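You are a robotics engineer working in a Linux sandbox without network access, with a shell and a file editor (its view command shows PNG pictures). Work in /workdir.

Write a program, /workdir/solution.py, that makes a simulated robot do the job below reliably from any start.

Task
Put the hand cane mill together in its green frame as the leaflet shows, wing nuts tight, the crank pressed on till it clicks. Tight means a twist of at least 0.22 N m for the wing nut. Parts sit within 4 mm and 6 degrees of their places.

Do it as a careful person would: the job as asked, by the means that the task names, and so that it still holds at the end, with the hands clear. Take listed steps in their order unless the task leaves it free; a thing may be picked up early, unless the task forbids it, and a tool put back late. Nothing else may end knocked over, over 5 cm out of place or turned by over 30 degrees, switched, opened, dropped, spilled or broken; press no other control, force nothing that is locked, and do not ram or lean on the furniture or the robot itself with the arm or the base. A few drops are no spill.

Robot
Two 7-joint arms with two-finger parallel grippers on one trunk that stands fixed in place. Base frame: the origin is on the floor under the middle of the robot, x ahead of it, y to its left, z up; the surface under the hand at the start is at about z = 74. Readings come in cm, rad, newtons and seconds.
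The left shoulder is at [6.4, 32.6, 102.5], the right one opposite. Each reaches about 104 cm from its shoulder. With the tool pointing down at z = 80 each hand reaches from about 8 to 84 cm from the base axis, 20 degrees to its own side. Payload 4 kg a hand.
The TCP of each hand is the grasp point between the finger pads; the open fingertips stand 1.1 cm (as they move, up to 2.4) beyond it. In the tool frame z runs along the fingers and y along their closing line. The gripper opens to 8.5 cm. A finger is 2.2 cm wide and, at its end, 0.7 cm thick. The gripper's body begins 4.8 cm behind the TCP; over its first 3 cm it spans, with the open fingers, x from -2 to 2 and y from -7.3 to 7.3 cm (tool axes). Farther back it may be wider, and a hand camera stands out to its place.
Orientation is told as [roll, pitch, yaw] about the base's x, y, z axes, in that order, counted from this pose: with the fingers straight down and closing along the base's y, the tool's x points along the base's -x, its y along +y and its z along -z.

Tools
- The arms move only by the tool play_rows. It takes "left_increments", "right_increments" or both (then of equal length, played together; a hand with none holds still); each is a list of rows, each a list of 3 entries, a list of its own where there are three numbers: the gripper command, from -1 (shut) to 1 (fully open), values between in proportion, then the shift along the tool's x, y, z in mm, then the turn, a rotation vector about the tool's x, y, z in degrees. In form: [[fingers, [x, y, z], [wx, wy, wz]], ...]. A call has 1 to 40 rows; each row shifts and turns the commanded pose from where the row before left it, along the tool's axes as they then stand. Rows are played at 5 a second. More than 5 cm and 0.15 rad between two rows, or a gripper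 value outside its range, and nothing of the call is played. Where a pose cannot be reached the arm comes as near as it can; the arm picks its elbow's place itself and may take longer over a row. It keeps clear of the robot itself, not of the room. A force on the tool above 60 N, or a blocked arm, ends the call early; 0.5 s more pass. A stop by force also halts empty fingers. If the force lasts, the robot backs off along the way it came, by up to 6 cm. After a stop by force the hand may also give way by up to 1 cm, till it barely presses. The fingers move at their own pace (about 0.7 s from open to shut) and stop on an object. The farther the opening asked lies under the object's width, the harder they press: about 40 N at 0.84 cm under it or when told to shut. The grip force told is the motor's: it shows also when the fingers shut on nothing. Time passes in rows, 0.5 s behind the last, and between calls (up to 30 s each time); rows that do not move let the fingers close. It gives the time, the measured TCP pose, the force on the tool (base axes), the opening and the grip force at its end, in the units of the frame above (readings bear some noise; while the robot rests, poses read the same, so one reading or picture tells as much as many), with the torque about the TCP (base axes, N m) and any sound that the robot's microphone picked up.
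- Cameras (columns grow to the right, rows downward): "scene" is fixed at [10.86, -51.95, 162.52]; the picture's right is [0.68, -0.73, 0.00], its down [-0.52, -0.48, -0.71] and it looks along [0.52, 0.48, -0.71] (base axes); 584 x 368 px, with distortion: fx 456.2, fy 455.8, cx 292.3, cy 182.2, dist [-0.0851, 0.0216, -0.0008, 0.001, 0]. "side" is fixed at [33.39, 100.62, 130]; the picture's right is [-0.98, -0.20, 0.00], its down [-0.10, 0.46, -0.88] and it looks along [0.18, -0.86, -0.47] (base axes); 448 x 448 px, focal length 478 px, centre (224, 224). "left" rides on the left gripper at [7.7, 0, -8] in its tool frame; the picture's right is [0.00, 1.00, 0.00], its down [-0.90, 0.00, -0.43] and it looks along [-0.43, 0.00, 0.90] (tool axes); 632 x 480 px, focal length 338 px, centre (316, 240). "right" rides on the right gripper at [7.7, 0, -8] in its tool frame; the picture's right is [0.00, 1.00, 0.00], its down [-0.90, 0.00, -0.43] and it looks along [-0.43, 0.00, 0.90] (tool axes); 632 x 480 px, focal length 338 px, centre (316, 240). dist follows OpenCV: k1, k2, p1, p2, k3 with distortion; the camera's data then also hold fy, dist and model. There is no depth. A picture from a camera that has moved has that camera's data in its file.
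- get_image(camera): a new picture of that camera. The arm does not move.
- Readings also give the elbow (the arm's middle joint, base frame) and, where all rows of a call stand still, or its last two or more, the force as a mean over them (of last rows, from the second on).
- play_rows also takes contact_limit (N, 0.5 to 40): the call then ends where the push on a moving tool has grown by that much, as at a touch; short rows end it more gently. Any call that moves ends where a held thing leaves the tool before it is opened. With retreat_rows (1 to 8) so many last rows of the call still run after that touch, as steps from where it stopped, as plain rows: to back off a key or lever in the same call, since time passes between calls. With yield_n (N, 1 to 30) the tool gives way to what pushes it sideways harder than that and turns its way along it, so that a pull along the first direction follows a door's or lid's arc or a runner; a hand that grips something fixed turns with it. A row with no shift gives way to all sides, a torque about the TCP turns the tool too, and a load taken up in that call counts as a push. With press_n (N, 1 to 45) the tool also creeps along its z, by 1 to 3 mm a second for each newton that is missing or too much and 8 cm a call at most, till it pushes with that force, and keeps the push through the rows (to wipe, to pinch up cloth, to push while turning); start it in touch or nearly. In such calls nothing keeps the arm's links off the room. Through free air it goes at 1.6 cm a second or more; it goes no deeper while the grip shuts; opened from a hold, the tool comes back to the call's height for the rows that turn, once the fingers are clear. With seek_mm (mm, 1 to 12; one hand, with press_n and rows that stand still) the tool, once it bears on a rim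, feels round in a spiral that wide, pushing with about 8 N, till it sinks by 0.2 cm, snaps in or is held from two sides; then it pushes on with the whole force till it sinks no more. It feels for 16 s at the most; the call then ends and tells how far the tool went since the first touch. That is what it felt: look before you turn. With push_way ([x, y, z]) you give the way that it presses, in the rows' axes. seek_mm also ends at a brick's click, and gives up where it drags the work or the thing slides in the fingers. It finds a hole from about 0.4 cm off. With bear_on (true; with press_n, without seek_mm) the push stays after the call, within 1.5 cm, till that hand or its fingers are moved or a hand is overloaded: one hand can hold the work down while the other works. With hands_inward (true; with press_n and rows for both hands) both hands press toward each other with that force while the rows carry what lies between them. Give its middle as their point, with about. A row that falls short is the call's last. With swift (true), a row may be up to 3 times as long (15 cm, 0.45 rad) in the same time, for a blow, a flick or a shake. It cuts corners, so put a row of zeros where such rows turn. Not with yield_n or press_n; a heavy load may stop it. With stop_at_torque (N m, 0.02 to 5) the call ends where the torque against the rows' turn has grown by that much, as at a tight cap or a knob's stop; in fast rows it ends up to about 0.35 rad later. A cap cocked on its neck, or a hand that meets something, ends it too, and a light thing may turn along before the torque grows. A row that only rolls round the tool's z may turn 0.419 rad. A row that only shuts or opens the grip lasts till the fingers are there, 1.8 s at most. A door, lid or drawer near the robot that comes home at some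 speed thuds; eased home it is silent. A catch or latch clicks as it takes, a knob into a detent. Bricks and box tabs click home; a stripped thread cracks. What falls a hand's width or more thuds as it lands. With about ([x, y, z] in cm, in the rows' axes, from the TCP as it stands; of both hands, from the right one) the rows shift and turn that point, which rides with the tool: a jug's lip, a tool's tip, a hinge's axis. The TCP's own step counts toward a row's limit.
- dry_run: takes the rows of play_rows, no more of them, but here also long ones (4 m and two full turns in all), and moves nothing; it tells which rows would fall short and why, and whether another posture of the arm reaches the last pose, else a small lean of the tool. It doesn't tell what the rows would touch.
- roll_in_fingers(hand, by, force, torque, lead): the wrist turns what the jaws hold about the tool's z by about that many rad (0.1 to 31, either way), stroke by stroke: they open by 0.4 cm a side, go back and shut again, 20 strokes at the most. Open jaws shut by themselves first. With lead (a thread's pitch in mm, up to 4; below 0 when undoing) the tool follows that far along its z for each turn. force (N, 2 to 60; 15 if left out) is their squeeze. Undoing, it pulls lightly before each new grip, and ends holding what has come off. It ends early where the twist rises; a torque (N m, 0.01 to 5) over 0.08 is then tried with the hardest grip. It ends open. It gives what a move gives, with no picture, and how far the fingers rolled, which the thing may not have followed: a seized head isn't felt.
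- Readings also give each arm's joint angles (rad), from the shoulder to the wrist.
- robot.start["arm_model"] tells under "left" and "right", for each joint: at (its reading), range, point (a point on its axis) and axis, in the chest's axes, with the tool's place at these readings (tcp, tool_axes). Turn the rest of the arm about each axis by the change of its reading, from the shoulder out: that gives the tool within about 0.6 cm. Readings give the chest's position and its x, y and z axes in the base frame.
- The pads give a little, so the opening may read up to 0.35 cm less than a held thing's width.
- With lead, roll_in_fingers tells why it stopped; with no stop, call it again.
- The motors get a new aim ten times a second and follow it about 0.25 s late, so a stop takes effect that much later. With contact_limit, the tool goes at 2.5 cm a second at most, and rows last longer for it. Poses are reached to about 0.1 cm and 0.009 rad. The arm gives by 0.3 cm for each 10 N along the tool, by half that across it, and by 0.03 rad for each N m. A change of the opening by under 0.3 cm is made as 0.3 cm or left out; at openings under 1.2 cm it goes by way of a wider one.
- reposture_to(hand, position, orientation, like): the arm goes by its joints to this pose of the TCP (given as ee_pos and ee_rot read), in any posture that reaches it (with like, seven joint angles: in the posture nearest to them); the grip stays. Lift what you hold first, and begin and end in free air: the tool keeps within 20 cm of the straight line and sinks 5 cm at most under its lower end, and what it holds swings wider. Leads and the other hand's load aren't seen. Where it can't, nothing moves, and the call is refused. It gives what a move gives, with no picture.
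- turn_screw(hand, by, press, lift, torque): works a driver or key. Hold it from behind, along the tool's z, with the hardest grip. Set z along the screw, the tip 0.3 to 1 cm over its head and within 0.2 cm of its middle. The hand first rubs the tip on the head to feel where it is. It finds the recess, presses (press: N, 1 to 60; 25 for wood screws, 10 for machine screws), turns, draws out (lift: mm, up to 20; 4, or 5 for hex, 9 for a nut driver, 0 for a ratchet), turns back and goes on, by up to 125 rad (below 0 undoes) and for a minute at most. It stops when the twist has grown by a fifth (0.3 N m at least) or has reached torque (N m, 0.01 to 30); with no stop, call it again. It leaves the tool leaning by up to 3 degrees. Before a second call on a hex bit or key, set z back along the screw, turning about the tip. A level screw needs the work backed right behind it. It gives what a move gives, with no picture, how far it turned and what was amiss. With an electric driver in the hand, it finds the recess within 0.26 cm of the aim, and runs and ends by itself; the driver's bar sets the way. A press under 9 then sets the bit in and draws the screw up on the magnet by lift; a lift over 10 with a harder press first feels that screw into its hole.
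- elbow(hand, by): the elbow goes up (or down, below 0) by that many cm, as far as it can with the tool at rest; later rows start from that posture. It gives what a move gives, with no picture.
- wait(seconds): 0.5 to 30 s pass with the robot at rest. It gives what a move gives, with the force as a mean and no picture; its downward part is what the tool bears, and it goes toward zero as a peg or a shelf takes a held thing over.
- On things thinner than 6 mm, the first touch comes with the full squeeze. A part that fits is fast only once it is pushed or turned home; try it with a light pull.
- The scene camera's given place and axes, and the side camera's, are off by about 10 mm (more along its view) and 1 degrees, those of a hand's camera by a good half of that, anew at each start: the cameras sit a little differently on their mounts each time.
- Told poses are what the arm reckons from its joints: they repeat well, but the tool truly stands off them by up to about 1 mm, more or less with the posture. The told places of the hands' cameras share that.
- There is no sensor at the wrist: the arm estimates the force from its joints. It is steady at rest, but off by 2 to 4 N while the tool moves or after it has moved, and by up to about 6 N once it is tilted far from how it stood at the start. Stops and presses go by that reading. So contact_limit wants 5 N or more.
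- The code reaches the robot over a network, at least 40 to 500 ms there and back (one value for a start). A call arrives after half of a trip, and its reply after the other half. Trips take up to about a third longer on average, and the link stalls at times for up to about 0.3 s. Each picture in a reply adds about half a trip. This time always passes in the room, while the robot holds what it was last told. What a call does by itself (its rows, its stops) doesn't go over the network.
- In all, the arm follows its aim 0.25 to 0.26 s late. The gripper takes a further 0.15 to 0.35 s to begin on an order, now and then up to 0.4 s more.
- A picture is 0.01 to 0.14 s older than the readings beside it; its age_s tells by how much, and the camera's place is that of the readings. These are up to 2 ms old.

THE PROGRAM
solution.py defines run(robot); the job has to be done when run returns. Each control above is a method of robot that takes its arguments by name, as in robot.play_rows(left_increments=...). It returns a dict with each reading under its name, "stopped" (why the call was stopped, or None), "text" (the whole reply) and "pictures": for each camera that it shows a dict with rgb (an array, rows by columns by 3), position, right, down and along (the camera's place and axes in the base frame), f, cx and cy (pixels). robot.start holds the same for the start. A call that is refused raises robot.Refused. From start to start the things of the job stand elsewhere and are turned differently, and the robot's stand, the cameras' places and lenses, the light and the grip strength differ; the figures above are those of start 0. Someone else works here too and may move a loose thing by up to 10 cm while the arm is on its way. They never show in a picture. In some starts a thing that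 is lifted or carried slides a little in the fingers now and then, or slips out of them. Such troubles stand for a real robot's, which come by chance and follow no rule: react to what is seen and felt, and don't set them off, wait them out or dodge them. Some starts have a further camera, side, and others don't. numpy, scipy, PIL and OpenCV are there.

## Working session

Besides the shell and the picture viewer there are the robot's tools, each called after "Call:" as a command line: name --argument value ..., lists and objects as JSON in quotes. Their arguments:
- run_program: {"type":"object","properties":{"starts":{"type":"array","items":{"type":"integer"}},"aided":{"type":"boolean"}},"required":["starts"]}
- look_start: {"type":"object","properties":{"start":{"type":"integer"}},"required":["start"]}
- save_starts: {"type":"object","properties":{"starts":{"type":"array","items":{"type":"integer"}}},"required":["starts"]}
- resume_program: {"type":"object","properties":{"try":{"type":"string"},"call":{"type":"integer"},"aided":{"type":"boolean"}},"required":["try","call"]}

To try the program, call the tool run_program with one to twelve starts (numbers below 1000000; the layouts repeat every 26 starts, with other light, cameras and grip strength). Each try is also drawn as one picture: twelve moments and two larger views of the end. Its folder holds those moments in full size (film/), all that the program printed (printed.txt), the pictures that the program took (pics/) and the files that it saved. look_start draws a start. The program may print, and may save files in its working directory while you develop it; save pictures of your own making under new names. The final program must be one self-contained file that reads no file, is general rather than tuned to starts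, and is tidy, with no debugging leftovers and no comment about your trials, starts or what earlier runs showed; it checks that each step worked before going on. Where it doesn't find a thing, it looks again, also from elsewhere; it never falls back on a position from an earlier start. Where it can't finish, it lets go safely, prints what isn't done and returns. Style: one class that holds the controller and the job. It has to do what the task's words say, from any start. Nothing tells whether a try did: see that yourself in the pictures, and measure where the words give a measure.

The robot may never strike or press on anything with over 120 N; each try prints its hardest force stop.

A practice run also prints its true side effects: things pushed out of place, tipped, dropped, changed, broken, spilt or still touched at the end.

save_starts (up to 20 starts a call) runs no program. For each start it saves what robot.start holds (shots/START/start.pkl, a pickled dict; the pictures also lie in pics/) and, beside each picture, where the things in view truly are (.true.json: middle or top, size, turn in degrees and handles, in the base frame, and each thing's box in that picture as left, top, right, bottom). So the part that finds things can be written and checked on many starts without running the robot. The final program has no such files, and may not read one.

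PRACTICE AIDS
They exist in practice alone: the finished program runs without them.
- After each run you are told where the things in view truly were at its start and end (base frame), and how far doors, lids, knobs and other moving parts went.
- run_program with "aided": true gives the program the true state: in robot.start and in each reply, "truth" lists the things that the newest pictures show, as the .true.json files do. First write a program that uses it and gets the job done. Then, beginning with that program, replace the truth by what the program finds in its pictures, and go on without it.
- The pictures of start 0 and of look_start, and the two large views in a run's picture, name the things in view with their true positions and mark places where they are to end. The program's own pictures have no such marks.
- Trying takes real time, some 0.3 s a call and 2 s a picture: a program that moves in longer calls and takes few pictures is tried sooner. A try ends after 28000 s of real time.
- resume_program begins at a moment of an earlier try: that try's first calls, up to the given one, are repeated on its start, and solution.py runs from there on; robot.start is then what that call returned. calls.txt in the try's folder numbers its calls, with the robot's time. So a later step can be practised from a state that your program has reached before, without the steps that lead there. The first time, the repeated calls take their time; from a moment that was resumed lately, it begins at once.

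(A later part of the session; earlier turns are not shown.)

```bash
cd /workdir && cat src/d_see.py src/e_find.py src/f_arm.py
```

```text
# ---------------------------------------------------------------- pictures

MODEL_ERROR, EDGE_RUN = 0.03, 2.5   # how far a model's edge may be off, and how much of it counts as one measurement


def make_view(rgb, focal, centre, **more):
    """A hand camera's picture with the strength and the direction of its edges."""
    level = cv2.GaussianBlur(np.log(rgb.astype(np.float32) + 40), (0, 0), 0.7)
    dx, dy = (cv2.Scharr(level, -1, *order, scale=1 / 32) for order in ((1, 0), (0, 1)))
    field = np.dstack([(dx * dx - dy * dy).mean(2), (2 * dx * dy).mean(2)])
    strength = np.linalg.norm(field, axis=2) ** 0.5
    return Record(rgb=rgb, focal=focal, centre=np.array(centre) - 0.5, size=np.array(rgb.shape[1::-1]),
                  edges=field / (strength[..., None] + 1e-6),
                  floor=max(2.0 * float(np.percentile(strength, 35)), 0.005), **more)


def pixels_of(view, points):
    """Where points in the camera's axes show."""
    return points[..., :2] / np.maximum(points[..., 2:], 0.5) * view.focal + view.centre


def in_picture(view, points, border=3):
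    pixels = pixels_of(view, points)
    return ((pixels > border) & (pixels < view.size - 1 - border)).all(-1) & (points[..., 2] > 1)


def edge_peaks(view, pixels, normals, reach, count=4):
    """Offsets and weights of the strongest edges that cross each normal within reach."""
    if not len(pixels):
        return np.zeros((2, 0, count))
    offsets = np.arange(-reach - 1, reach + 1.01, 0.5)
    grid = (pixels[:, None] + offsets[:, None] * normals[:, None]).astype(np.float32)
    along = np.c_[-normals[:, 1], normals[:, 0]].astype(np.float32)[:, None]
    field = sum(cv2.remap(view.edges, grid + k * along, None, cv2.INTER_CUBIC) for k in (-1, 0, 1)) / 3
    double = np.c_[normals[:, 0] ** 2 - normals[:, 1] ** 2, 2 * normals[:, 0] * normals[:, 1]]
    profile = np.einsum("nsk,nk->ns", field, double)
    before, here, after = profile[:, :-2], profile[:, 1:-1], profile[:, 2:]
    aligned = here > 0.75 * np.linalg.norm(field, axis=2)[:, 1:-1]
    height = np.where((here > before) & (here >= after) & (here > view.floor) & aligned, here, 0)
    exact = offsets[1:-1] + 0.25 * (after - before) / np.maximum(2 * here - before - after, 1e-6)
    nearby = cv2.dilate(height, np.ones((1, 11)))
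    weight = height / (height + 2.5 * view.floor) * (height / (nearby + 1e-6))
    best = np.argsort(-weight, axis=1)[:, :count]
    return np.take_along_axis(exact, best, 1).clip(-99, 99), np.take_along_axis(weight, best, 1)


def sight_of(view, model, T, blockers, reach):
    """The edges of a model at the pose T in the camera, paired with edges of the picture near them."""
    seen = visible(model, inv(T)[:3, 3])
    points = place(T, model.points[seen])
    keep = in_picture(view, points)
    for other, S, grow in blockers:
        back = inv(S)
        keep[keep] = ~hides(other, place(back, points[keep]), back[:3, 3], grow)
    seen, points = seen[keep], points[keep]
    start = pixels_of(view, points)
    steps = pixels_of(view, points + model.steps[seen] @ T[:3, :3].T) - start
    normals = unit(np.c_[-steps[:, 1], steps[:, 0]])
    offsets, weights = edge_peaks(view, start, normals, reach)
    return Record(view=view, points=model.points[seen], start=start, normals=normals, offsets=offsets,
                  weights=weights, length=np.linalg.norm(steps, axis=1))


def misses(sight, points, spread):
    """Each point's distance from its edge, and how much it counts."""
    gaps = ((pixels_of(sight.view, points) - sight.start) * sight.normals).sum(1)[:, None] - sight.offsets
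    likely = sight.weights * np.exp(-0.5 * (gaps / spread) ** 2)
    total = likely.sum(1)
    return (likely * gaps).sum(1) / (total + 1e-9), total / (total + 0.25)


def fit_edges(scene, sigmas, reaches=(10, 5, 3), start=None):
    """Finds the unknowns that lay the models' edges onto those of the pictures.

    scene(x) lists (view, model, its pose in the camera, blockers); sigmas tell how far from zero each
    unknown may be. Returns the unknowns, and for each entry the matched and the visible edge length.
    """
    sigmas = np.asarray(sigmas, float)
    x = np.zeros(len(sigmas)) if start is None else np.array(start, float)
    for reach in reaches:
        entries = scene(x)
        sights = [sight_of(*entry, reach) for entry in entries]
        poses = np.array([entry[2] for entry in entries])
        rates = np.array([[entry[2] for entry in scene(x + 1e-5 * e)] for e in np.eye(len(x))])
        rates, origin = (rates - poses)[:, :, :3] / 1e-5, x
        for spread in np.geomspace(0.6 * reach, 0.22 * reach, 6):
            normal, pull = np.diag(sigmas ** -2), x / sigmas ** 2
            for k, sight in enumerate(sights):
                extended = np.c_[sight.points, np.ones(len(sight.points))]
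                points = extended @ (poses[k, :3] + np.tensordot(x - origin, rates[:, k], 1)).T
                miss, trust = misses(sight, points, spread)
                scale = sight.view.focal / points[:, 2]
                flat = sight.normals * scale[:, None]
                slopes = np.c_[flat, -(flat * points[:, :2]).sum(1) / points[:, 2]]
                jacobian = (slopes[:, :, None] * extended[:, None]).reshape(-1, 12) @ rates[:, k].reshape(-1, 12).T
                variance = 0.25 * max(spread, 0.7) ** 2 + (MODEL_ERROR * scale) ** 2
                weighted = jacobian.T * (trust * sight.length / (EDGE_RUN * scale * variance))
                normal, pull = normal + weighted @ jacobian, pull + weighted @ miss
            x = x - 1.3 * np.linalg.solve(normal, pull)
    support = [(sight.length @ np.minimum(1.3 * misses(sight, place(entry[2], sight.points), 0.9)[1], 1),
                sight.length.sum()) for sight, entry in zip(sights, scene(x))]
    return x, np.array(support)


# ---------------------------------------------------------------- searching the table

BINS, SAMPLES = 8, 56


def silhouette(view, model, T):
    """Which pixels a model at the pose T in the camera covers."""
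    mask = np.zeros(view.size[::-1], np.uint8)
    for solid in model.solids:
        points = place(T, solid)
        if points[:, 2].max() > 1:
            cv2.fillConvexPoly(mask, cv2.convexHull(pixels_of(view, points).round().astype(np.int32)), 1)
    return mask


def grown(image, radius):
    return cv2.dilate(image, cv2.getStructuringElement(cv2.MORPH_ELLIPSE, (2 * radius + 1, 2 * radius + 1)))


def responses(view, covered, radius):
    """For each direction and pixel, how surely an edge lies near; nothing where the picture is covered."""
    strength = np.linalg.norm(view.edges, axis=2)
    maps = np.zeros((BINS, view.size[1] + 2, view.size[0] + 2), np.float32)
    for k, angle in enumerate(np.arange(BINS) * 2 * np.pi / BINS):
        along = view.edges @ np.float32([np.cos(angle), np.sin(angle)])
        sure = (along - view.floor).clip(0) / (np.abs(along) + 2 * view.floor) * (along > 0.8 * strength) * ~covered
        near = cv2.GaussianBlur(grown(sure, radius - 1), (0, 0), 0.5 * radius)
        maps[k, 1:-1, 1:-1] = (near - 0.6 * cv2.blur(near, (8 * radius, 8 * radius)) - 0.12) * ~covered
    return maps


def outline_table(model, rest):
    """Edge points and their directions as seen from each height and side, for a model lying at rest."""
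    table = np.zeros((7, 24, 2, SAMPLES, 3), np.float32)
    for slope, side in np.ndindex(table.shape[:2]):
        way = place(turn(Z, 15 * side) @ turn(Y, 11 * slope + 4), Z)
        seen = visible(model, place(inv(rest), 35 * way + place(rest, model.middle)))
        steps = model.steps[seen] @ rest[:3, :3].T
        run = np.cumsum(np.linalg.norm(np.cross(steps, way), axis=1))
        picks = np.searchsorted(run, (np.arange(SAMPLES) + 0.5) / SAMPLES * run[-1])
        table[slope, side] = place(rest, model.points[seen[picks]]), steps[picks]
    return table


def match_outlines(view, maps, table, spots, yaws, height):
    """How well the outlines match at each spot (they lie close together) and yaw (degrees)."""
    back = inv(view.camera).astype(np.float32)
    middle = spots.mean(0)
    way = unit(view.camera[:3, 3] - middle - height * Z)
    slope = int(np.clip(round((np.degrees(np.arccos(way[2])) - 4) / 11), 0, 6))
    sides = np.round((np.degrees(np.arctan2(way[1], way[0])) - yaws) / 15).astype(int) % 24
    turned = back[:3, :3] @ Rotation.from_euler("z", yaws[:, None], degrees=True).as_matrix().astype(np.float32)
    points, steps = np.moveaxis(table[slope, sides] @ turned.transpose(0, 2, 1)[:, None], 1, 0)
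    here = points + place(back, middle)
    du, dv = np.moveaxis(pixels_of(view, here + steps) - pixels_of(view, here), -1, 0)
    bins = np.round(np.arctan2(-du, dv) * BINS / np.pi).astype(np.int32) % BINS
    x, y, z = (points[..., k] + place(back, spots.astype(np.float32))[:, k, None, None] for k in range(3))
    scale = np.float32(view.focal) / z.clip(0.5)
    u, v = ((w * scale + np.float32(centre + 1.5)).clip(0, size + 1).astype(np.int32)
            for w, centre, size in zip((x, y), view.centre, view.size))
    return maps.ravel().take((bins * maps.shape[1] + v) * maps.shape[2] + u).mean(2)


def search(views, covers, kind, lie, low, high, level, count=5):
    """The likeliest poses of a kind of thing in one of its lies, between two corners of the table."""
    step = float(np.clip(kind.model.radius / 7, 0.4, 1.2))
    yaws = np.linspace(0, lie.period, int(np.radians(lie.period) * kind.model.radius / step) + 1, endpoint=False)
    if lie.table is None:
        lie.table = outline_table(kind.model, lie.pose)
    height = place(lie.pose, kind.model.middle)[2]
    middle = np.r_[(np.array(low) + high) / 2, level]
    maps, busy = [], []
    for view, covered in zip(views, covers):
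        scale = view.focal / max(min(np.linalg.norm(view.camera[:3, 3] - middle), 38), 15)
        maps.append(responses(view, covered, max(round(0.55 * step * scale), 2)))
        busy.append(grown(np.uint8(maps[-1].max(0)[1:-1, 1:-1] > 0.2), round(0.5 * kind.model.radius * scale)) > 0)
    found = []
    for x, y in itertools.product(*(np.arange(a, b, 8 * step) for a, b in zip(low, high))):
        spots = box(x + step * np.arange(8), y + step * np.arange(8), (level,))
        votes, seeing = np.zeros(len(spots)), []
        for k, view in enumerate(views):
            points = place(inv(view.camera), spots + height * Z)
            u, v = pixels_of(view, points).astype(int).clip(0, view.size - 1).T
            seen = in_picture(view, points) & ~covers[k][v, u]
            votes += seen * np.where(busy[k][v, u], 1, -2)
            seeing += [k] * int(seen.any())
        spots = spots[votes > 0]
        if len(spots):
            scores = sum(match_outlines(views[k], maps[k], lie.table, spots, yaws, height) for k in seeing)
            for _ in range(2):
                i, j = np.unravel_index(scores.argmax(), scores.shape)
                found.append((scores[i, j] / len(seeing) ** 0.6, pose(spots[i]) @ turn(Z, yaws[j]) @ lie.pose))
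                scores[:, np.abs((yaws - yaws[j] + lie.period / 2) % lie.period - lie.period / 2) < 25] = -9
    best = []
    for _, T in sorted(found, key=lambda entry: -entry[0]):
        if len(best) < count and all(d > 2.5 * step or a > 20 for d, a in (apart(T, other) for other in best)):
            best.append(T)
    return best


# ---------------------------------------------------------------- the arms

DOWN = turn(Y, 180)
MOUNT = pose((7.707, 0, -7.94)) @ turn(Y, -25.52) @ turn(Z, 90)
SWIVELS = np.radians(np.arange(-30, 76, 15))


def make_arm(name, joints, chest):
    """An arm's measures, taken from its model with all joints turned back to zero."""
    T, points, axes = chest, [], []
    for at, point, axis in zip(joints["at"], joints["point"], unit(np.array(joints["axis"]))):
        points.append(place(T, point))
        axes.append(T[:3, :3] @ axis)
        T = T @ pose(point) @ turn(axis, -np.degrees(at)) @ inv(pose(point))
    tool = T @ pose(joints["tcp"], Rotation.from_matrix(np.transpose(joints["tool_axes"])).as_matrix())
    upper, fore, hand = np.diff([points[1][2], points[3][2], points[5][2], tool[2, 3]])
    return Record(name=name, side=np.sign(axes[0][2]), shoulder=np.r_[points[0][:2], points[1][2]], upper=upper,
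                  fore=fore, hand=hand, upright=tool[:3, :3], limits=np.array(joints["range"]).T,
                  mount=MOUNT, opening=FULL_OPEN, held=None, grip=None, parked=False, way_out=[])


def bend(axes, way):
    """Turns axes about their z and then their y till z points along the way: both angles and the new axes."""
    x, y, z = np.moveaxis(np.einsum("...ji,...j->...i", axes, way), -1, 0)
    spin, lean = np.arctan2(y, x), np.arccos(z.clip(-1, 1))
    across = np.einsum("...ij,...j->...i", axes, np.stack([-np.sin(spin), np.cos(spin), 0 * x], -1))
    return spin, lean, np.stack([np.cross(across, way), across, way], -1)


def postures(arm, poses):
    """For each pose the joint angles at several places of the elbow and wrist, and how awkward each is."""
    poses = np.asarray(poses)[:, None]
    reach = poses[..., :3, 3] - arm.hand * poses[..., :3, 2] - arm.shoulder
    span, way = np.linalg.norm(reach, axis=-1, keepdims=True), unit(reach)
    along = ((arm.upper ** 2 - arm.fore ** 2 + span ** 2) / (2 * span)).clip(-arm.upper, arm.upper)
    up = unit(Z - way * way[..., 2:])
    outward = np.cos(SWIVELS)[:, None] * up + arm.side * np.sin(SWIVELS)[:, None] * np.cross(way, up)
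    elbow = along * way + np.sqrt(arm.upper ** 2 - along ** 2) * outward
    q1, q2, axes = bend(np.eye(3), unit(elbow))
    q3, q4, axes = bend(axes, unit(reach - elbow))
    backward = np.abs(q1) + np.abs(q3) > np.pi
    q1, q2, q3 = q1 + np.pi * backward, np.where(backward, -q2, q2), q3 + np.pi * backward
    q5, q6, axes = bend(axes, poses[..., :3, 2] + 0 * elbow)
    rolled = np.swapaxes(axes, -1, -2) @ poses[..., :3, :3] @ arm.upright.T
    q7 = np.arctan2(rolled[..., 1, 0], rolled[..., 0, 0])
    angles = np.concatenate([np.stack([q1, q2, -q3, q4, -q5, q6, -q7], -1),
                             np.stack([q1, q2, -q3, q4, np.pi - q5, -q6, np.pi - q7], -1)], 1)
    angles = (angles * np.resize((arm.side, 1), 7) + np.pi) % (2 * np.pi) - np.pi
    margin = np.minimum(angles - arm.limits[0], arm.limits[1] - angles).min(-1)
    stretch = span[..., 0] - arm.upper - arm.fore
    cramped = (16 - reach[..., 0]).clip(0)
    cost = (4 * (0.3 - margin).clip(0) + 3 * (0.45 - np.abs(angles[..., 5])).clip(0) + 0.05 * (stretch + 6).clip(0) ** 2
            + 0.5 * np.abs(np.tile(SWIVELS, 2) - 0.45) + 0.3 * np.abs(angles[..., 4]) + 0.1 * cramped
            + 0.5 * (angles[..., 5] < 0) + 0.5 * (np.abs(angles[..., 6]) - 2).clip(0))
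    return angles, np.where((margin < 0.05) | (stretch > -0.3), np.inf, cost)


def posture_for(arm, T):
    """The most comfortable joint angles at a pose."""
    angles, cost = postures(arm, [T])
    return angles[0, cost.argmin()]


def reaches(arm, poses):
    return np.isfinite(postures(arm, poses)[1].min(1))


def leaning(lean, toward, roll):
    """A tool that leans from the vertical toward an azimuth; at roll 0 its camera is on that side."""
    return turn(Z, toward) @ turn(Y, 180 - lean) @ turn(Z, 180 + roll)


def looking(tool, target, distance):
    """The tool, shifted so that its camera looks at the target from a distance."""
    camera = tool @ MOUNT
    return moved(tool, target - camera[:3, 3] - distance * camera[:3, 2])


def drawn_in(arm, T):
    """T, leant away from the shoulder and then brought toward it, as far as it takes to be within easy reach."""
    outward = unit((T[:3, 3] - arm.shoulder) * (1, 1, 0))
    for lean, back in [(lean, 0) for lean in range(0, 30, 3)] + [(30, back) for back in range(40)]:
        near = pose(T[:3, 3] - back * outward, (turn(np.cross(outward, Z), lean * (T[2, 2] < -0.6)) @ T)[:3, :3])
        if np.linalg.norm(place(near, -arm.hand * Z) - arm.shoulder) < arm.upper + arm.fore - 1.5:
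            break
    return near


def sweep(A, B, winding=0, pace=None):
    """Poses from A to B, with so many further whole turns about the tool's z.

    They lie a pace apart; with no pace they are set for a brisk move that starts and ends softly.
    """
    axis = np.cross(A[:3, 2], B[:3, 2])
    swing = np.degrees(np.arctan2(np.linalg.norm(axis), A[:3, 2] @ B[:3, 2]))
    left = inv(turn(unit(axis), swing) @ A) @ B
    roll = np.degrees(np.arctan2(left[1, 0], left[0, 0])) + 360 * winding
    length = apart(A, B)[0]
    count = int(max(length / pace if pace else max(length / 3, length ** 0.5), np.hypot(swing, roll) / 5.4)) + 1
    shares = np.arange(1, count + 1) / count
    return [pose(A[:3, 3] + share * (B - A)[:3, 3], (turn(unit(axis), share * swing) @ A @ turn(Z, share * roll))[:3, :3])
            for share in (shares if pace else shares ** 2 * (3 - 2 * shares))]


def through(poses, pace=None):
    return [T for A, B in zip(poses, poses[1:]) for T in sweep(A, B, 0, pace)]


def rows_for(start, poses, opening):
    steps = [untwist(inv(A) @ B) for A, B in zip([start] + poses, poses)]
    return [[2 * opening / FULL_OPEN - 1, (10 * step[:3]).tolist(), np.degrees(step[3:]).tolist()] for step in steps]


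def unwinds(arm, poses):
    """Whether the last joint would have to pass its end on the way through the poses."""
    return bool((np.abs(np.diff(postures(arm, poses)[0][:, len(SWIVELS) // 2, 6])) > np.pi).any())
```

```bash
cd /workdir && cat src/g_kinds.py src/h_move.py
```

```text
# ---------------------------------------------------------------- the things, their grips and their places

UPRIGHT, HALF_TURN = np.eye(4), turn(Z, 180)
SLACK, RELEASE = 1.2, 0.7


def make_lie(model, rest, period=360, height=None, tilts=(0,)):
    """A way to lie on the table. It looks the same after turning by the period, and may be put down at the tilts."""
    def lowered(T):
        corners = place(T, model.corners)
        middle = (corners.min(0) + corners.max(0)) / 2
        return shift(-middle[0], -middle[1], height or -corners[:, 2].min()) @ T

    return Record(pose=lowered(rest), period=period, tilted=[lowered(turn(X, tilt) @ rest) for tilt in tilts], table=None)


def make_kinds():
    """All kinds of things, the large ones first.

    A lie is (rest, period, height, tilts). Twins are the turns that leave a thing as it is. A pinch is
    (a point between the pads, their closing line, their opening, how far the tips pass the point, its cost);
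    the hand may stand at any multiple of the swing about that line.
    """
    def kind(name, model, lies, twins=(), pinches=(), count=1, wobble=0.004, swing=15):
        return Record(name=name, model=model, lies=[make_lie(model, *lie) for lie in lies], twins=[UPRIGHT, *twins],
                      pinches=pinches, count=count, wobble=wobble, swing=swing, grasps=None)

    def roller(name, long):
        return kind(name, roller_model(long), [(UPRIGHT, 360, 3.53, ()), (turn(X, 2.3), 360, None, ())],
                    [turn(Y, angle) for angle in (-30, -15, 15, 30)],
                    [((0, y, 0), X, 4.36, 1.0, 0.3 * abs(y - 0.8)) for y in (-0.7, 0.8, 2.0)])

    def block(name, height, grooves):
        lies = [(UPRIGHT, 180), (turn(X, 90),), (turn(Y, 90),), (turn(X, 180), 180)]
        pinches = [((0, 0, height - 0.6), Y, 2.1, depth, cost) for depth, cost in ((0.6, 0), (0.25, 0.3))]
        pinches += [((0, 0, z), axis, width, 0.55, 0.6) for axis, width in ((X, 3.0), (Y, 2.1)) for z in (height / 2, 0.8)]
        return kind(name, block_model(height, grooves), lies[:5 - grooves], [HALF_TURN], pinches, 2)

    kinds = [
        kind("frame", frame_model(), [(UPRIGHT,)]), kind("leaflet", leaflet_model(), [(UPRIGHT,)]),
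        roller("long roller", True), roller("short roller", False), kind("roller rest", rest_model(), [(UPRIGHT, 180)]),
        kind("juice pan", pan_model(), [(UPRIGHT, 180), (turn(X, 90),), (turn(X, 180), 180)], [HALF_TURN],
             [((6.41, 0, 2.0), X, 0.14, 0.9, 0), ((0, 4.11, 2.0), Y, 0.14, 0.9, 0)]),
        kind("pulp strainer", strainer_model(), [(UPRIGHT, 180), (turn(X, 180), 180, None, ())], [HALF_TURN],
             [((5.955, 0, 2.0), X, 0.15, 0.55, 0)] + [((x, 4.01, 0.8), Y, 0.84, 0.5, 1.5) for x in (0, 3, -3)]),
        kind("gear guard", guard_model(), [(UPRIGHT,), (turn(X, 90),), (turn(X, -91),), (turn(Y, 90),), (turn(Y, -90),)], [],
             [((0, 1.35, 9.9), X, 0.42, 1.0, 0.3), ((0, -1.0, 10.0), X, 6.18, 1.0, 0), ((0, -1.0, 7.0), X, 6.18, 0.7, 0.5),
              ((0, -0.06, 10.4), Y, 4.07, 0.8, 1.2)]),
        kind("top bridge", bridge_model(), [(UPRIGHT, 180), (turn(X, 180), 180, None, ())], [HALF_TURN],
             [((0, 0, 1.8), X, 1.04, 0.7, 0), ((0, 0, 0.5), X, 5.38, 0.3, 0.8), ((0, 0, 1.8), Y, 4.24, 0.7, 1.0)]),
        kind("feed chute", chute_model(), [(UPRIGHT,), (turn(X, 180),)], [],
             [((-1.3, 0, 1.2), Y, 5.92, 0.8, 0), ((-1.3, 0, 1.2), Y, 5.92, 0.35, 0.3)]
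             + [pinch for y in (2.855, -2.855) for pinch in (((-1.3, y, 1.3), Y, 0.21, 0.6, 0.8), ((0, y, 1.45), X, 5.66, 0.6, 1.2))]),
        kind("crank", crank_model(), [(UPRIGHT,), (turn(X, 180),)], [],
             [((0, -0.5, 0), X, 2.4, 0.8, 0), ((0, -0.25, 0), X, 2.4, 0.6, 0.2), ((3.2, -2.05, 0), Y, 0.6, 0.7, 1.0), ((8.5, -5, 0), X, 2.34, 0.8, 1.5)]),
        block("tall block", 4.68, 2), block("short block", 3.22, 1),
        kind("wing nut", nut_model(),
             [(turn(X, 101) @ turn(Z, roll),) for roll in (11, -11)]
             + [(UPRIGHT, 180, None, (0, 35, -35)), (turn(X, 180), 180)], [HALF_TURN],
             [((0, 0, 1.7), Y, 0.3, 0.3, 0)] + [((0, 0, 1.5), place(turn(Z, roll), X), 3.4, 0.32, 0.3) for roll in (11, -11)],
             2, 0.01, 5)]
    return {kind.name: kind for kind in kinds}


def make_steps():
    """The leaflet's steps: a part, its seats in the frame with their costs, and the way in, as shifts from the seat.

    Drops are heights above the seat from which the part may be left to slide home, or is screwed home.
    """
    def step(name, at, *entry, turns=((UPRIGHT, 0),), drops=(0,)):
        return Record(name=name, seats=[(pose(at) @ T, cost) for T, cost in turns], entry=np.array(entry, float), drops=drops)

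    sides = (5.6, -5.6)
    return [step("juice pan", (-1.2, 0, 0.9), (0, 0, 17), (0, 0, 1.0)),
            step("pulp strainer", (-1.2, 0, 3.07), (-9, 0, 10), (-7.5, 0, 2.2), (0, 0, 1.4)),
            step("short roller", (0, 0, 8.41), (0, 0, 10), (0, 0, 2.6)),
            *[step("tall block", (0, y, 8.41), (0, 0, 10.5), (0, 0, 8.3)) for y in sides],
            step("long roller", (0, 0, 13.09), (0, 0, 5.5), (0, 0, 2.6)),
            *[step("short block", (0, y, 13.09), (0, 0, 5.8), (0, 0, 3.6), drops=(0, 1.0)) for y in sides],
            step("gear guard", (0, 9.0, 5.02), (0, 4, 4), (0, 0, 2.3)),
            step("top bridge", (0, 0, 16.4), (0, 0, 3.6), (0, 0, 2.4)),
            *[step("wing nut", (*stud, 17.2), (0, 0, 3.0), (0, 0, 1.7), drops=(0.8,)) for stud in STUDS],
            step("feed chute", (-5.78, 0, 9.9), (-3, 0, 4), (0, 0, 1.9)),
            step("crank", (0, -7.9, 13.09), (0, -5, 0), (0, -1.9, 0),
                 turns=[(turn(Y, angle), abs(angle - 90) / 90) for angle in (90, 45, 135, 0, 180)])]


def grasps_of(kind):
    """All ways to hold a kind of thing: the tool in the thing's axes, the opening and a cost."""
    if kind.grasps is None:
        found = {}
        for (at, axis, width, depth, cost), angle, flip in itertools.product(kind.pinches, range(0, 360, kind.swing), (0, 180)):
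            aim = pose(at, np.c_[np.cross(axis, -Z), axis, -Z]) @ turn(Y, angle) @ turn(Z, flip)
            for less in np.arange(0, max(depth, 0.1), 0.2):
                tool = aim @ shift(z=depth - less - fingertip(width))
                if all(gap(hand_model(round(width + more, 2)).whole, tool @ shift(z=-back), kind.model, UPRIGHT, 0.2) > least
                       for more, back, least in ((0.1, 0, 0.02), (SLACK, 0, 0.1), (SLACK, 1.5, 0.1), (SLACK, 3, 0.1))):
                    found.update({tuple((twin @ tool).round(2).ravel() + 0.0):
                                  Record(tool=twin @ tool, width=width, cost=cost + less) for twin in kind.twins})
                    break
        kind.grasps = list(found.values())
    return kind.grasps


def cheapest_chain(costs, ends):
    """The cheapest way to hand a thing on from stop 0 to one of the ends.

    costs[stop, hold] is what a hold costs at a stop. Returns its cost and its legs as (from, hold, to).
    """
    arrive, layers = np.r_[0, np.full(len(costs) - 1, np.inf)], []
    for _ in range(4):
        taking = arrive[:, None] + costs
        putting = taking.min(0) + costs + 2.5
        arrive = putting.min(1)
        layers.append((taking.argmin(0), putting.argmin(1), arrive))
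    total, depth, stop = min((layer[2][end], depth, end) for depth, layer in enumerate(layers) for end in ends)
    legs = []
    for sources, holds, _ in layers[depth::-1]:
        legs.insert(0, (sources[holds[stop]], holds[stop], stop))
        stop = legs[0][0]
    return total, legs


def lies_like(thing):
    """The lies that are like the thing's present one."""
    likeness = [max(lie.pose[2, :3] @ (thing.pose @ twin)[2, :3] for twin in thing.kind.twins) for lie in thing.kind.lies]
    return [lie for lie, alike in zip(thing.kind.lies, likeness) if alike > max(likeness) - 0.1]


# ---------------------------------------------------------------- the robot at work

TABLE_LOW, TABLE_HIGH = (28, -66), (102, 62)
LIFT = np.array([(0, 0, 2.0)])
SURE = 0.45
PATIENCE = 8
PITCH, NUT_OPENING, TIGHT = 0.1, 4.4, 0.5
NUDGE_OPENING, EMPTY = 1.3, 0.08


class MillAssembler:
    """Controls the robot and does the job. A step that goes wrong raises a RuntimeError and is tried again."""

    def __init__(self, robot):
        self.robot = robot
        chest = pose(robot.start["chest position"], np.transpose(robot.start["chest axes"]))
        self.arms = [make_arm(name, robot.start["arm_model"][name], chest) for name in ("left", "right")]
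        self.kinds = make_kinds()
        self.things, self.frame, self.level, self.clicked = [], None, 74.0, False
        self.take_readings(robot.start)

    # ------------------------------------------------------------ moving

    def call(self, name, **arguments):
        reply = getattr(self.robot, name)(**arguments)
        self.take_readings(reply)
        return reply

    def take_readings(self, reply):
        for arm in self.arms:
            if arm.name + "_ee_pos" in reply:
                rot = Rotation.from_euler("xyz", reply[arm.name + "_ee_rot"]).as_matrix()
                self.set_tool(arm, pose(reply[arm.name + "_ee_pos"], rot) @ DOWN)
                arm.width, arm.torque = reply[arm.name + "_gripper_width"], np.array(reply[arm.name + "_wrist_torque"])
                arm.joints = np.array(reply[arm.name + "_joint angles"])
                arm.wound = -arm.side * np.degrees(arm.joints[6])
        self.clicked |= any(sound in str(reply.get("heard")) for sound in ("click", "snap"))

    @staticmethod
    def set_tool(arm, T):
        arm.at = T
        if arm.held:
            arm.held.pose = T @ inv(arm.grip.tool)

    def play(self, arm, poses, **options):
        """Takes the tool through the poses; tells whether nothing stopped it."""
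        rows = rows_for(arm.at, poses, arm.opening)
        for first in range(0, len(rows), 40):
            reply = self.call("play_rows", **{arm.name + "_increments": rows[first:first + 40]}, **options)
            if reply["stopped"]:
                return False
            if "out of reach" in reply["text"] and unlike(arm.at, poses[:first + 40][-1]) > 0.3:
                raise RuntimeError("the arm is at the end of its reach")
        return True

    def glide(self, arm, *poses):
        """Moves straight from pose to pose, through free air."""
        if not self.play(arm, through([arm.at, *poses])):
            raise RuntimeError("the hand was stopped on its way")

    def feel(self, arm, *poses, force=7, pace=0.5):
        """Moves straight from pose to pose till it touches; tells whether it touched nothing."""
        return self.play(arm, through([arm.at, *poses], pace), contact_limit=force)

    def set_fingers(self, arm, opening):
        if opening != arm.opening:
            arm.opening = opening
            self.play(arm, [arm.at])

    def room(self, T, width, held=None, grip=None, apart_from=None, enough=1.5):
        """How far a hand at T, and what it holds, stay from the table and from the other things."""
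        bodies = [(hand_model(round(width, 1)).whole, T)] + ([(held.kind.model, T @ inv(grip))] if held else [])
        others = [thing for thing in self.things if thing is not held and thing is not apart_from]
        for model, at in bodies:
            enough = min(enough, place(at, model.corners)[:, 2].min() - self.level)
            for thing in others:
                enough = gap(model, at, thing.kind.model, thing.pose, enough) if enough > 0 else enough
        return enough

    def room_for(self, arm, T):
        if arm.held:
            return self.room(T, arm.grip.width, arm.held, arm.grip.tool)
        return self.room(T, arm.opening)

    def routes(self, arm, target):
        """Clear ways to the target within the arm's reach, the short ones first."""
        ends = [(T, self.room_for(arm, T)) for T in (arm.at, target)]

        def clear(T):
            needed = min(1.4, *(0.7 * room - 0.05 + 0.12 * max(np.dot(apart(T, end), (1, 0.1)) - 3, 0) for end, room in ends))
            return self.room_for(arm, T) >= needed

        top = max(arm.at[2, 3], target[2, 3])
        for rise in (None, 0, 3, 6, 10, 15, 20, 26):
            first, last = (T if rise is None or top + rise - T[2, 3] < 1 else drawn_in(arm, moved(T, (top + rise - T[2, 3]) * Z))
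                           for T, _ in ends)
            ways = [sweep(first, last, winding) for winding in (0, 1, -1)]
            for way in sorted(ways, key=lambda way: (unwinds(arm, [first] + way), len(way)))[:2]:
                path = ([] if first is arm.at else sweep(arm.at, first)) + way + ([] if last is target else sweep(last, target))
                if not reaches(arm, path[len(path) > 1:]).all() or not all(clear(T) for T in path[::4] + path):
                    break
                yield path

    def follow_route(self, arm, target):
        """Goes to the target by a route that the arm's joints allow; tells whether there was one."""
        for path in itertools.islice(self.routes(arm, target), 4):
            rows = rows_for(arm.at, path[::-(len(path) // 30 + 1)][::-1], arm.opening)
            if "short" not in self.robot.dry_run(**{arm.name + "_increments": rows})["text"]:
                if not self.play(arm, path):
                    raise RuntimeError("the hand was stopped on its way")
                return True
        return False

    def reposture(self, arm, T):
        self.call("reposture_to", hand=arm.name, position=T[:3, 3].tolist(), like=posture_for(arm, T).tolist(),
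                  orientation=Rotation.from_matrix((T @ DOWN)[:3, :3]).as_euler("xyz").tolist())

    def travel(self, arm, target):
        """Takes the hand to the target, with the other one out of the way."""
        for other in self.arms:
            if other is not arm and not other.parked:
                self.park(other)
        arm.parked = False
        if not self.follow_route(arm, target):
            aloft = (52, -42 * arm.side, self.level + 36)
            self.follow_route(arm, drawn_in(arm, pose(aloft, arm.at[:3, :3])))
            if arm.at[2, 3] > self.level + 33:
                self.reposture(arm, drawn_in(arm, pose(aloft, target[:3, :3])))
            if not self.follow_route(arm, target):
                raise RuntimeError("there is no clear way for the hand")

    def park(self, arm):
        arm.parked = True
        T = moved(leaning(15, -20 * arm.side, 0), (56, -52 * arm.side, self.level + 28))
        if not self.follow_route(arm, T):
            self.follow_route(arm, drawn_in(arm, pose(T[:3, 3], arm.at[:3, :3])))
        if apart(arm.at, T)[0] < 5 and np.abs(arm.joints - posture_for(arm, T)).max() > 1.2:
            self.reposture(arm, T)
```

```bash
cd /workdir && cat src/i_sight.py src/j_plan.py
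```

```text
    # ------------------------------------------------------------ seeing

    def look(self, arm):
        picture = self.call("get_image", camera=arm.name)["pictures"][arm.name]
        axes = Rotation.from_matrix(np.transpose([picture["right"], picture["down"], picture["along"]]))
        self.set_tool(arm, pose(picture["position"], axes.as_matrix()) @ inv(MOUNT))
        return make_view(picture["rgb"], picture["f"], (picture["cx"], picture["cy"]), tool=arm.at,
                         camera=arm.at @ arm.mount, fingers=hand_model(round(max(arm.width, 0), 1)).fingers)

    def look_from(self, arm, T):
        self.travel(arm, T)
        return self.look(arm)

    def blockers(self, view, thing):
        """What may hide a thing in a picture."""
        back = inv(view.camera)
        return [(view.fingers, back @ view.tool, 0.1)] + [(other.kind.model, back @ other.pose, 0.03)
                                                          for other in self.things if other is not thing]

    def cover(self, view, thing):
        """The pixels that show the fingers or other things."""
        return grown(np.max([silhouette(view, model, T) for model, T, _ in self.blockers(view, thing)], axis=0), 3) > 0

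    def refit(self, thing, T, views, axes, sigmas, reaches):
        """The pose near T that suits the pictures best, and the share of the edges that they bear out.

        The sigmas tell how far the thing may be shifted along the axes and turned about them.
        """
        sights = [(view, inv(view.camera) @ axes, self.blockers(view, thing)) for view in views]
        base = inv(axes) @ T
        x, support = fit_edges(lambda x: [(view, thing.kind.model, seen @ twist(x) @ base, blockers)
                                          for view, seen, blockers in sights], sigmas, reaches)
        matched, length = support.sum(0)
        return Record(pose=axes @ twist(x) @ base, matched=matched, support=matched / (length + 60))

    def best_match(self, thing, views, low, high, lies, known=(), count=4):
        """The best of the known poses and of those that a search of the table turns up."""
        kind, covers = thing.kind, [self.cover(view, thing) for view in views]
        best = Record(pose=thing.pose, support=0)
        for T in [*known, *(T for lie in lies for T in search(views, covers, kind, lie, low, high, self.level, count))]:
            middle = place(T, kind.model.middle)
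            seeing = [view for view in views if in_picture(view, place(inv(view.camera), middle), -10)]
            if seeing:
                nearest = min(np.linalg.norm(view.camera[:3, 3] - middle) for view in seeing)
                reaches = (7, 4, 3) if nearest > 26 else (14, 7, 4, 3)
                match = self.refit(thing, T, seeing, pose(middle), [1, 1, 0.03, kind.wobble, kind.wobble, 0.2], reaches)
                best = match if match.support > best.support else best
        return best

    def calibrate(self, arm, views):
        """Finds the camera's true place on the hand, from pictures of the frame and of the finger pads."""
        pads, start = pads_model(), self.frame.pose

        def scene(x):
            back = inv(MOUNT @ twist(x[:6]))
            entries = [(view, self.frame.kind.model, back @ inv(view.tool) @ start @ twist(x[6:]), [(view.fingers, back, 0.15)])
                       for view in views]
            return entries + [(view, pads, back, []) for view in views[:3] * with_pads]

        x = np.r_[untwist(inv(MOUNT) @ arm.mount), np.zeros(6)]
        for with_pads, reaches in ((False, (24, 16, 12, 8, 5)), (True, (12, 8, 5, 3))):
            x, support = fit_edges(scene, [0.7] * 3 + [0.012] * 3 + [1, 1, 0.5, 0.001, 0.001, 0.05], reaches, x)
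        if support[:, 0].sum() < 0.45 * support[:, 1].sum():
            raise RuntimeError("the frame isn't seen well")
        arm.mount, self.frame.pose = MOUNT @ twist(x[:6]), start @ twist(x[6:])
        for view in views:
            view.camera = view.tool @ arm.mount

    def survey(self):
        """Calibrates both cameras and finds everything on the table."""
        def overhead(arm, x, y):
            return looking(leaning(25, 0, 0), (x, -y * arm.side, self.level), 38)

        for arm in self.arms:
            self.reposture(arm, overhead(arm, 46, 38))
            arm.parked = True
        views, places = [], []
        for arm in self.arms:
            own = [self.look(arm)] + [self.look_from(arm, overhead(arm, x, y)) for x, y in ((76, 40), (76, 12), (50, 8))]
            if not self.frame:
                self.frame = Record(kind=self.kinds["frame"], pose=None, fitted=True)
                self.frame.pose = self.best_match(self.frame, own[2:], (50, -25), (80, 25), self.frame.kind.lies).pose
                self.things.append(self.frame)
            middle = place(self.frame.pose, 9 * Z)
            for lean, toward, roll in ((55, 20, 0), (25, 30, 90), (25, 10, -90)):
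                own.append(self.look_from(arm, looking(leaning(lean, toward * arm.side, roll * arm.side), middle, 29)))
            self.calibrate(arm, own)
            views, places = views + own, places + [self.frame.pose]
        self.frame.pose = between(*places, 0.5)
        self.level = self.frame.pose[2, 3]
        for kind in list(self.kinds.values())[1:]:
            for _ in range(kind.count):
                thing = Record(kind=kind, pose=shift(x=100), fitted=False, source=None, seats=[])
                match = self.best_match(thing, views, TABLE_LOW, TABLE_HIGH, kind.lies[:2 if kind.name == "wing nut" else 1])
                thing.pose, thing.seen = match.pose, match.support > SURE
                self.things.append(thing)
        for thing in self.things:
            if thing.kind.pinches and not thing.seen:
                try:
                    self.find_again(thing)
                except LookupError as trouble:
                    self.report(trouble)

    def check_place(self, thing, view):
        """Looks for a thing near its known place; tells whether the picture bears it out."""
        middle = place(thing.pose, thing.kind.model.middle)[:2]
        match = self.best_match(thing, [view], middle - 2.5, middle + 2.5, lies_like(thing), [thing.pose], 3)
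        if match.support > SURE:
            thing.pose = min((match.pose @ twin for twin in thing.kind.twins), key=lambda T: apart(T, thing.pose)[1])
        return match.support > SURE

    def viewpoints(self, arm, spot):
        """Clear poses within reach from which the camera sees a spot of the table from different sides."""
        bearing = azimuth(spot - arm.shoulder)
        for roll in (0, 70, -70):
            poses = (looking(leaning(lean, bearing, roll), spot, distance) for lean in (25, 40, 55) for distance in (29, 35))
            yield from itertools.islice((T for T in poses if reaches(arm, [T])[0] and self.room(T, FULL_OPEN, enough=4) >= 4), 1)

    def find_again(self, thing):
        """Searches for a thing that isn't where it was: first round that place, then all over the table."""
        last = place(thing.pose, thing.kind.model.middle)
        spots = [(x, y) for x in (46, 64, 82) for y in (-48, -24, 0, 24, 48)]
        for x, y in [last[:2]] + sorted(spots, key=lambda spot: np.linalg.norm(spot - last[:2])):
            arm = self.arms[int(y < 0)]
            self.set_fingers(arm, FULL_OPEN)
            views = []
            for T in self.viewpoints(arm, np.array([x, y, self.level])):
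                views.append(self.look_from(arm, T))
                match = self.best_match(thing, views, (x - 15, y - 15), (x + 15, y + 15), thing.kind.lies, thing.seats)
                if match.support > SURE and len(views) > 1:
                    thing.pose, thing.seen = match.pose, True
                    return
                if match.support < 0.7 * SURE and len(views) > 1:
                    break
        raise LookupError(f"the {thing.kind.name} can't be found")

    def confirm(self, thing, T, view, axes, doubt, sigmas, guesses):
        """A thing's pose in a picture: close to T, unless a looser fit or one from the guesses is clearly better."""
        steady = self.refit(thing, T, [view], axes, doubt * np.repeat((1, 0.13), 3), (8, 5, 3) if doubt > 0.03 else (4, 3))
        best = steady
        for guess in [T, *guesses]:
            match = self.refit(thing, guess, [view], axes, sigmas, (14, 7, 4, 3))
            if match.support > max(steady.support + 0.1, best.support) and match.matched > 1.1 * steady.matched:
                best = match
            if guess is T and best.support > 0.55:
                break
        return best

    def check_grip(self, arm, view):
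        """Measures how the held thing sits in the fingers."""
        thing, axes = arm.held, view.tool @ shift(z=1.5)
        guesses = [axes @ shift(x, 0, z) @ turn(Y, angle) @ inv(axes) @ thing.pose
                   for x, z, angle in itertools.product((0, -0.6, 0.6), (0, 0.7), (0, -12, 12))]
        match = self.confirm(thing, thing.pose, view, axes, arm.grip.doubt, [0.4, 0.06, 0.4, 0.02, 0.15, 0.03], guesses)
        if match.support < 0.3:
            raise RuntimeError(f"the {thing.kind.name} isn't seen in the fingers")
        grip = arm.grip
        thing.pose, grip.tool, grip.doubt = match.pose, inv(match.pose) @ view.tool, 0.015
        if unlike(grip.tool, grip.planned.tool) > 0.7:
            grip.planned = Record(tool=grip.tool, width=grip.width, cost=0)

    def drift(self, view, near):
        """How far the frame stands off its known pose in this picture, most exactly near a point."""
        match = self.refit(self.frame, self.frame.pose, [view], pose(near), [0.12] * 3 + [0.003] * 3, (7, 4, 3))
        return match.pose @ inv(self.frame.pose)

    # ------------------------------------------------------------ planning

    def free_spots(self, thing):
        """Free places on the table to put a thing down: near where it is, and where one hand or both work well."""
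        grid = box(np.arange(38, 82, 3), np.arange(-51, 52, 3), (self.level,))
        columns = grid[:, None] + np.outer((0.3, 3, 6), Z)
        free = np.min([distance(other.kind.model, place(inv(other.pose), columns.reshape(-1, 3))).reshape(-1, 3).min(1)
                       for other in self.things if other is not thing], axis=0) - thing.kind.model.radius
        crowded = 4 * (7 - free).clip(0) + 1000 * (free < 1.5)
        wishes = [thing.pose[:2, 3], (46, -14), (46, 14), (58, -32), (58, 32)]
        return grid[list({np.argmin(np.linalg.norm(grid[:, :2] - wish, axis=1) + crowded) for wish in wishes})]

    def stops_for(self, thing, step):
        """Where a thing is now, its seats, and places to put it down for a new grip."""
        def stop(rest, entry=LIFT, cost=0, seat=False, left_at=None):
            T = rest if left_at is None else left_at
            return Record(rest=rest, pose=T, path=[moved(rest if seat else T, by) for by in entry] + [T], cost=cost, seat=seat)

        frame, kind = self.frame.pose, thing.kind
        entry = step.entry @ frame[:3, :3].T
        way = unit(entry[-1])
        seats = [stop(T, entry, cost + drop, True, moved(T, drop * way))
                 for seat, cost in step.seats for twin in kind.twins for T in [frame @ seat @ twin] for drop in step.drops]
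        rests = [stop(T @ lie.pose, cost=0.01 * apart(T, thing.pose)[0] + 0.2 * bool(k), left_at=T @ tilted)
                 for spot in self.free_spots(thing) for k, lie in enumerate(kind.lies) for tilted in lie.tilted
                 for T in (pose(spot) @ turn(Z, yaw) for yaw in range(0, lie.period, 30))]
        if thing.source is not None:
            rests.append(stop(thing.source, cost=0.5))
        here, off = stop(thing.pose), (thing.pose - seats[0].rest)[:3, 3]
        if np.linalg.norm(np.cross(off, way)) < 1 and -0.5 < off @ way < entry[-1] @ way:
            here = stop(thing.pose, entry - (off @ way) * way, seat=True)
        return [here] + seats + rests, range(1, len(seats) + 1)

    def hold_costs(self, stops, grasps, step):
        """What each grasp by each arm costs at each stop, judged by reach and by the room above the table."""
        grips, widths = np.array([grasp.tool for grasp in grasps]), np.array([grasp.width for grasp in grasps])
        tools, hovers = (np.array([stop.path[k] for stop in stops])[:, None] @ grips for k in (-1, 0))
        lean = np.degrees(np.arccos(-tools[..., 2, 2].clip(-1, 1)))
        possible = lean < 70
        for width in set(widths):
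            corners = hand_model(round(width, 1)).whole.corners
            corners = corners[ConvexHull(corners).vertices]
            rows = tools[:, widths == width, 2]
            possible[:, widths == width] &= (rows[..., :3] @ corners.T).min(-1) + rows[..., 3] > self.level + 0.08
        if step.name == "wing nut":
            possible[[stop.seat for stop in stops]] &= (grips[:, 2, 2] < -0.999) & (widths < 1)
        costs = np.full((len(stops), 2, len(grasps)), np.inf)
        for k, arm in enumerate(self.arms):
            costs[:, k][possible] = np.maximum(*(postures(arm, T[possible])[1].min(1) for T in (tools, hovers)))
        costs += (0.012 * lean + np.add.outer([stop.cost for stop in stops], [0.5 * grasp.cost for grasp in grasps]))[:, None]
        return costs.reshape(len(stops), -1)

    def crowding(self, thing, stop, arm, grasp):
        """The cost of what stands in the hand's way at a stop."""
        tool = stop.pose @ grasp.tool
        opening = grasp.width + (RELEASE if stop.seat else SLACK)
        way_in = through([T @ grasp.tool for T in stop.path], 1.5) + [stop.path[0] @ grasp.tool]
        way_out = [tool @ shift(z=-back) for back in (0, 2, 4)]
        if not reaches(arm, way_in + way_out).all():
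            return np.inf
        room = 1.0
        for T, width in [(T, opening) for T in way_out] + [(T, grasp.width) for T in way_in]:
            room = self.room(T, width, apart_from=thing, enough=room) if room > 0.05 else room
        if room <= 0.05:
            return np.inf
        hidden = self.hidden(thing, stop.pose, (tool @ MOUNT)[:3, 3])
        return 0.25 * (1 - room) / (room + 0.1) + 5 * hidden ** 3

    def hidden(self, thing, T, eye):
        """The share of a thing's edges at the pose T that other things hide from the eye."""
        model = thing.kind.model
        points = place(T, model.points[visible(model, place(inv(T), eye))[::3]])
        return np.any([hides(other.kind.model, place(inv(other.pose), points), place(inv(other.pose), eye))
                       for other in self.things if other is not thing], axis=0).mean()

    def plan(self, thing, step):
        """The next leg of a thing's way to its seat, if there is one: the arm, its grasp and both ends."""
        stops, ends = self.stops_for(thing, step)
        holder = self.holder()
        grasps = grasps_of(thing.kind) + ([holder.grip.planned] if holder else [])
        holds = list(itertools.product(self.arms, grasps))
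        costs = self.hold_costs(stops, grasps, step)
        checked = np.zeros(costs.shape, bool)
        if holder:
            costs[0], checked[0] = [0 if arm is holder and grasp is holder.grip.planned else np.inf for arm, grasp in holds], True
        while True:
            total, legs = cheapest_chain(costs, ends)
            if not np.isfinite(total):
                return None
            unchecked = {(stop, hold) for start, hold, end in legs for stop in (start, end) if not checked[stop, hold]}
            if not unchecked:
                arm, grasp = holds[legs[0][1]]
                return Record(arm=arm, grasp=grasp, start=stops[0], stop=stops[legs[0][2]], cost=total, legs=len(legs))
            for stop, hold in unchecked:
                costs[stop, hold] += self.crowding(thing, stops[stop], *holds[hold])
                checked[stop, hold] = True

    def plan_nudge(self, thing):
        """An arm and a stroke of its fingers that draw a thing toward the robot and into the open, if there is one."""
        model, hand = thing.kind.model, hand_model(NUDGE_OPENING)
        middle = place(thing.pose, model.middle)
        others = [other for other in self.things if other is not thing]

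        def freedom(by):
            return min(gap(model, moved(thing.pose, by), other.kind.model, other.pose, 4) for other in others)

        def awkwardness(arm, by):
            x, y, _ = middle + by
            return (max(np.linalg.norm((middle + by - arm.shoulder)[:2]) - 62, 0) + 2 * max(40 - x, abs(y) - 50, 0)
                    - 3 * freedom(by) + 0.1 * np.linalg.norm(by))

        shifts = [length * place(turn(Z, heading), X) for heading in range(0, 360, 20) for length in (5, 10, 15)]
        shifts = [by for by in shifts if all(freedom(share * by) > min(freedom(0 * by), 0.6) - 0.1 for share in np.arange(1, 9) / 8)]
        for arm, by in sorted(itertools.product(self.arms, shifts), key=lambda option: awkwardness(*option)):
            for lean, roll in itertools.product((0, 15, 25, 35, 45), (0, 180)):
                T = moved(leaning(lean, azimuth(-by), roll), middle)
                T = moved(T, (self.level + 0.2 - place(T, hand.whole.corners)[:, 2].min()) * Z)
                while min(gap(hand.whole, moved(T, up * Z), model, thing.pose, 1) for up in (0, 1.5, 3, 6)) < 0.5:
                    T = moved(T, -0.3 * unit(by))
                stroke = [moved(T, 6 * Z), T, moved(T, by + 0.5 * unit(by))]
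                way = through(stroke, 1.5)
                if reaches(arm, stroke).all() and all(self.room(T, NUDGE_OPENING, apart_from=thing) > 0.15 for T in way):
                    return Record(arm=arm, stroke=stroke, by=by)
        return None
```

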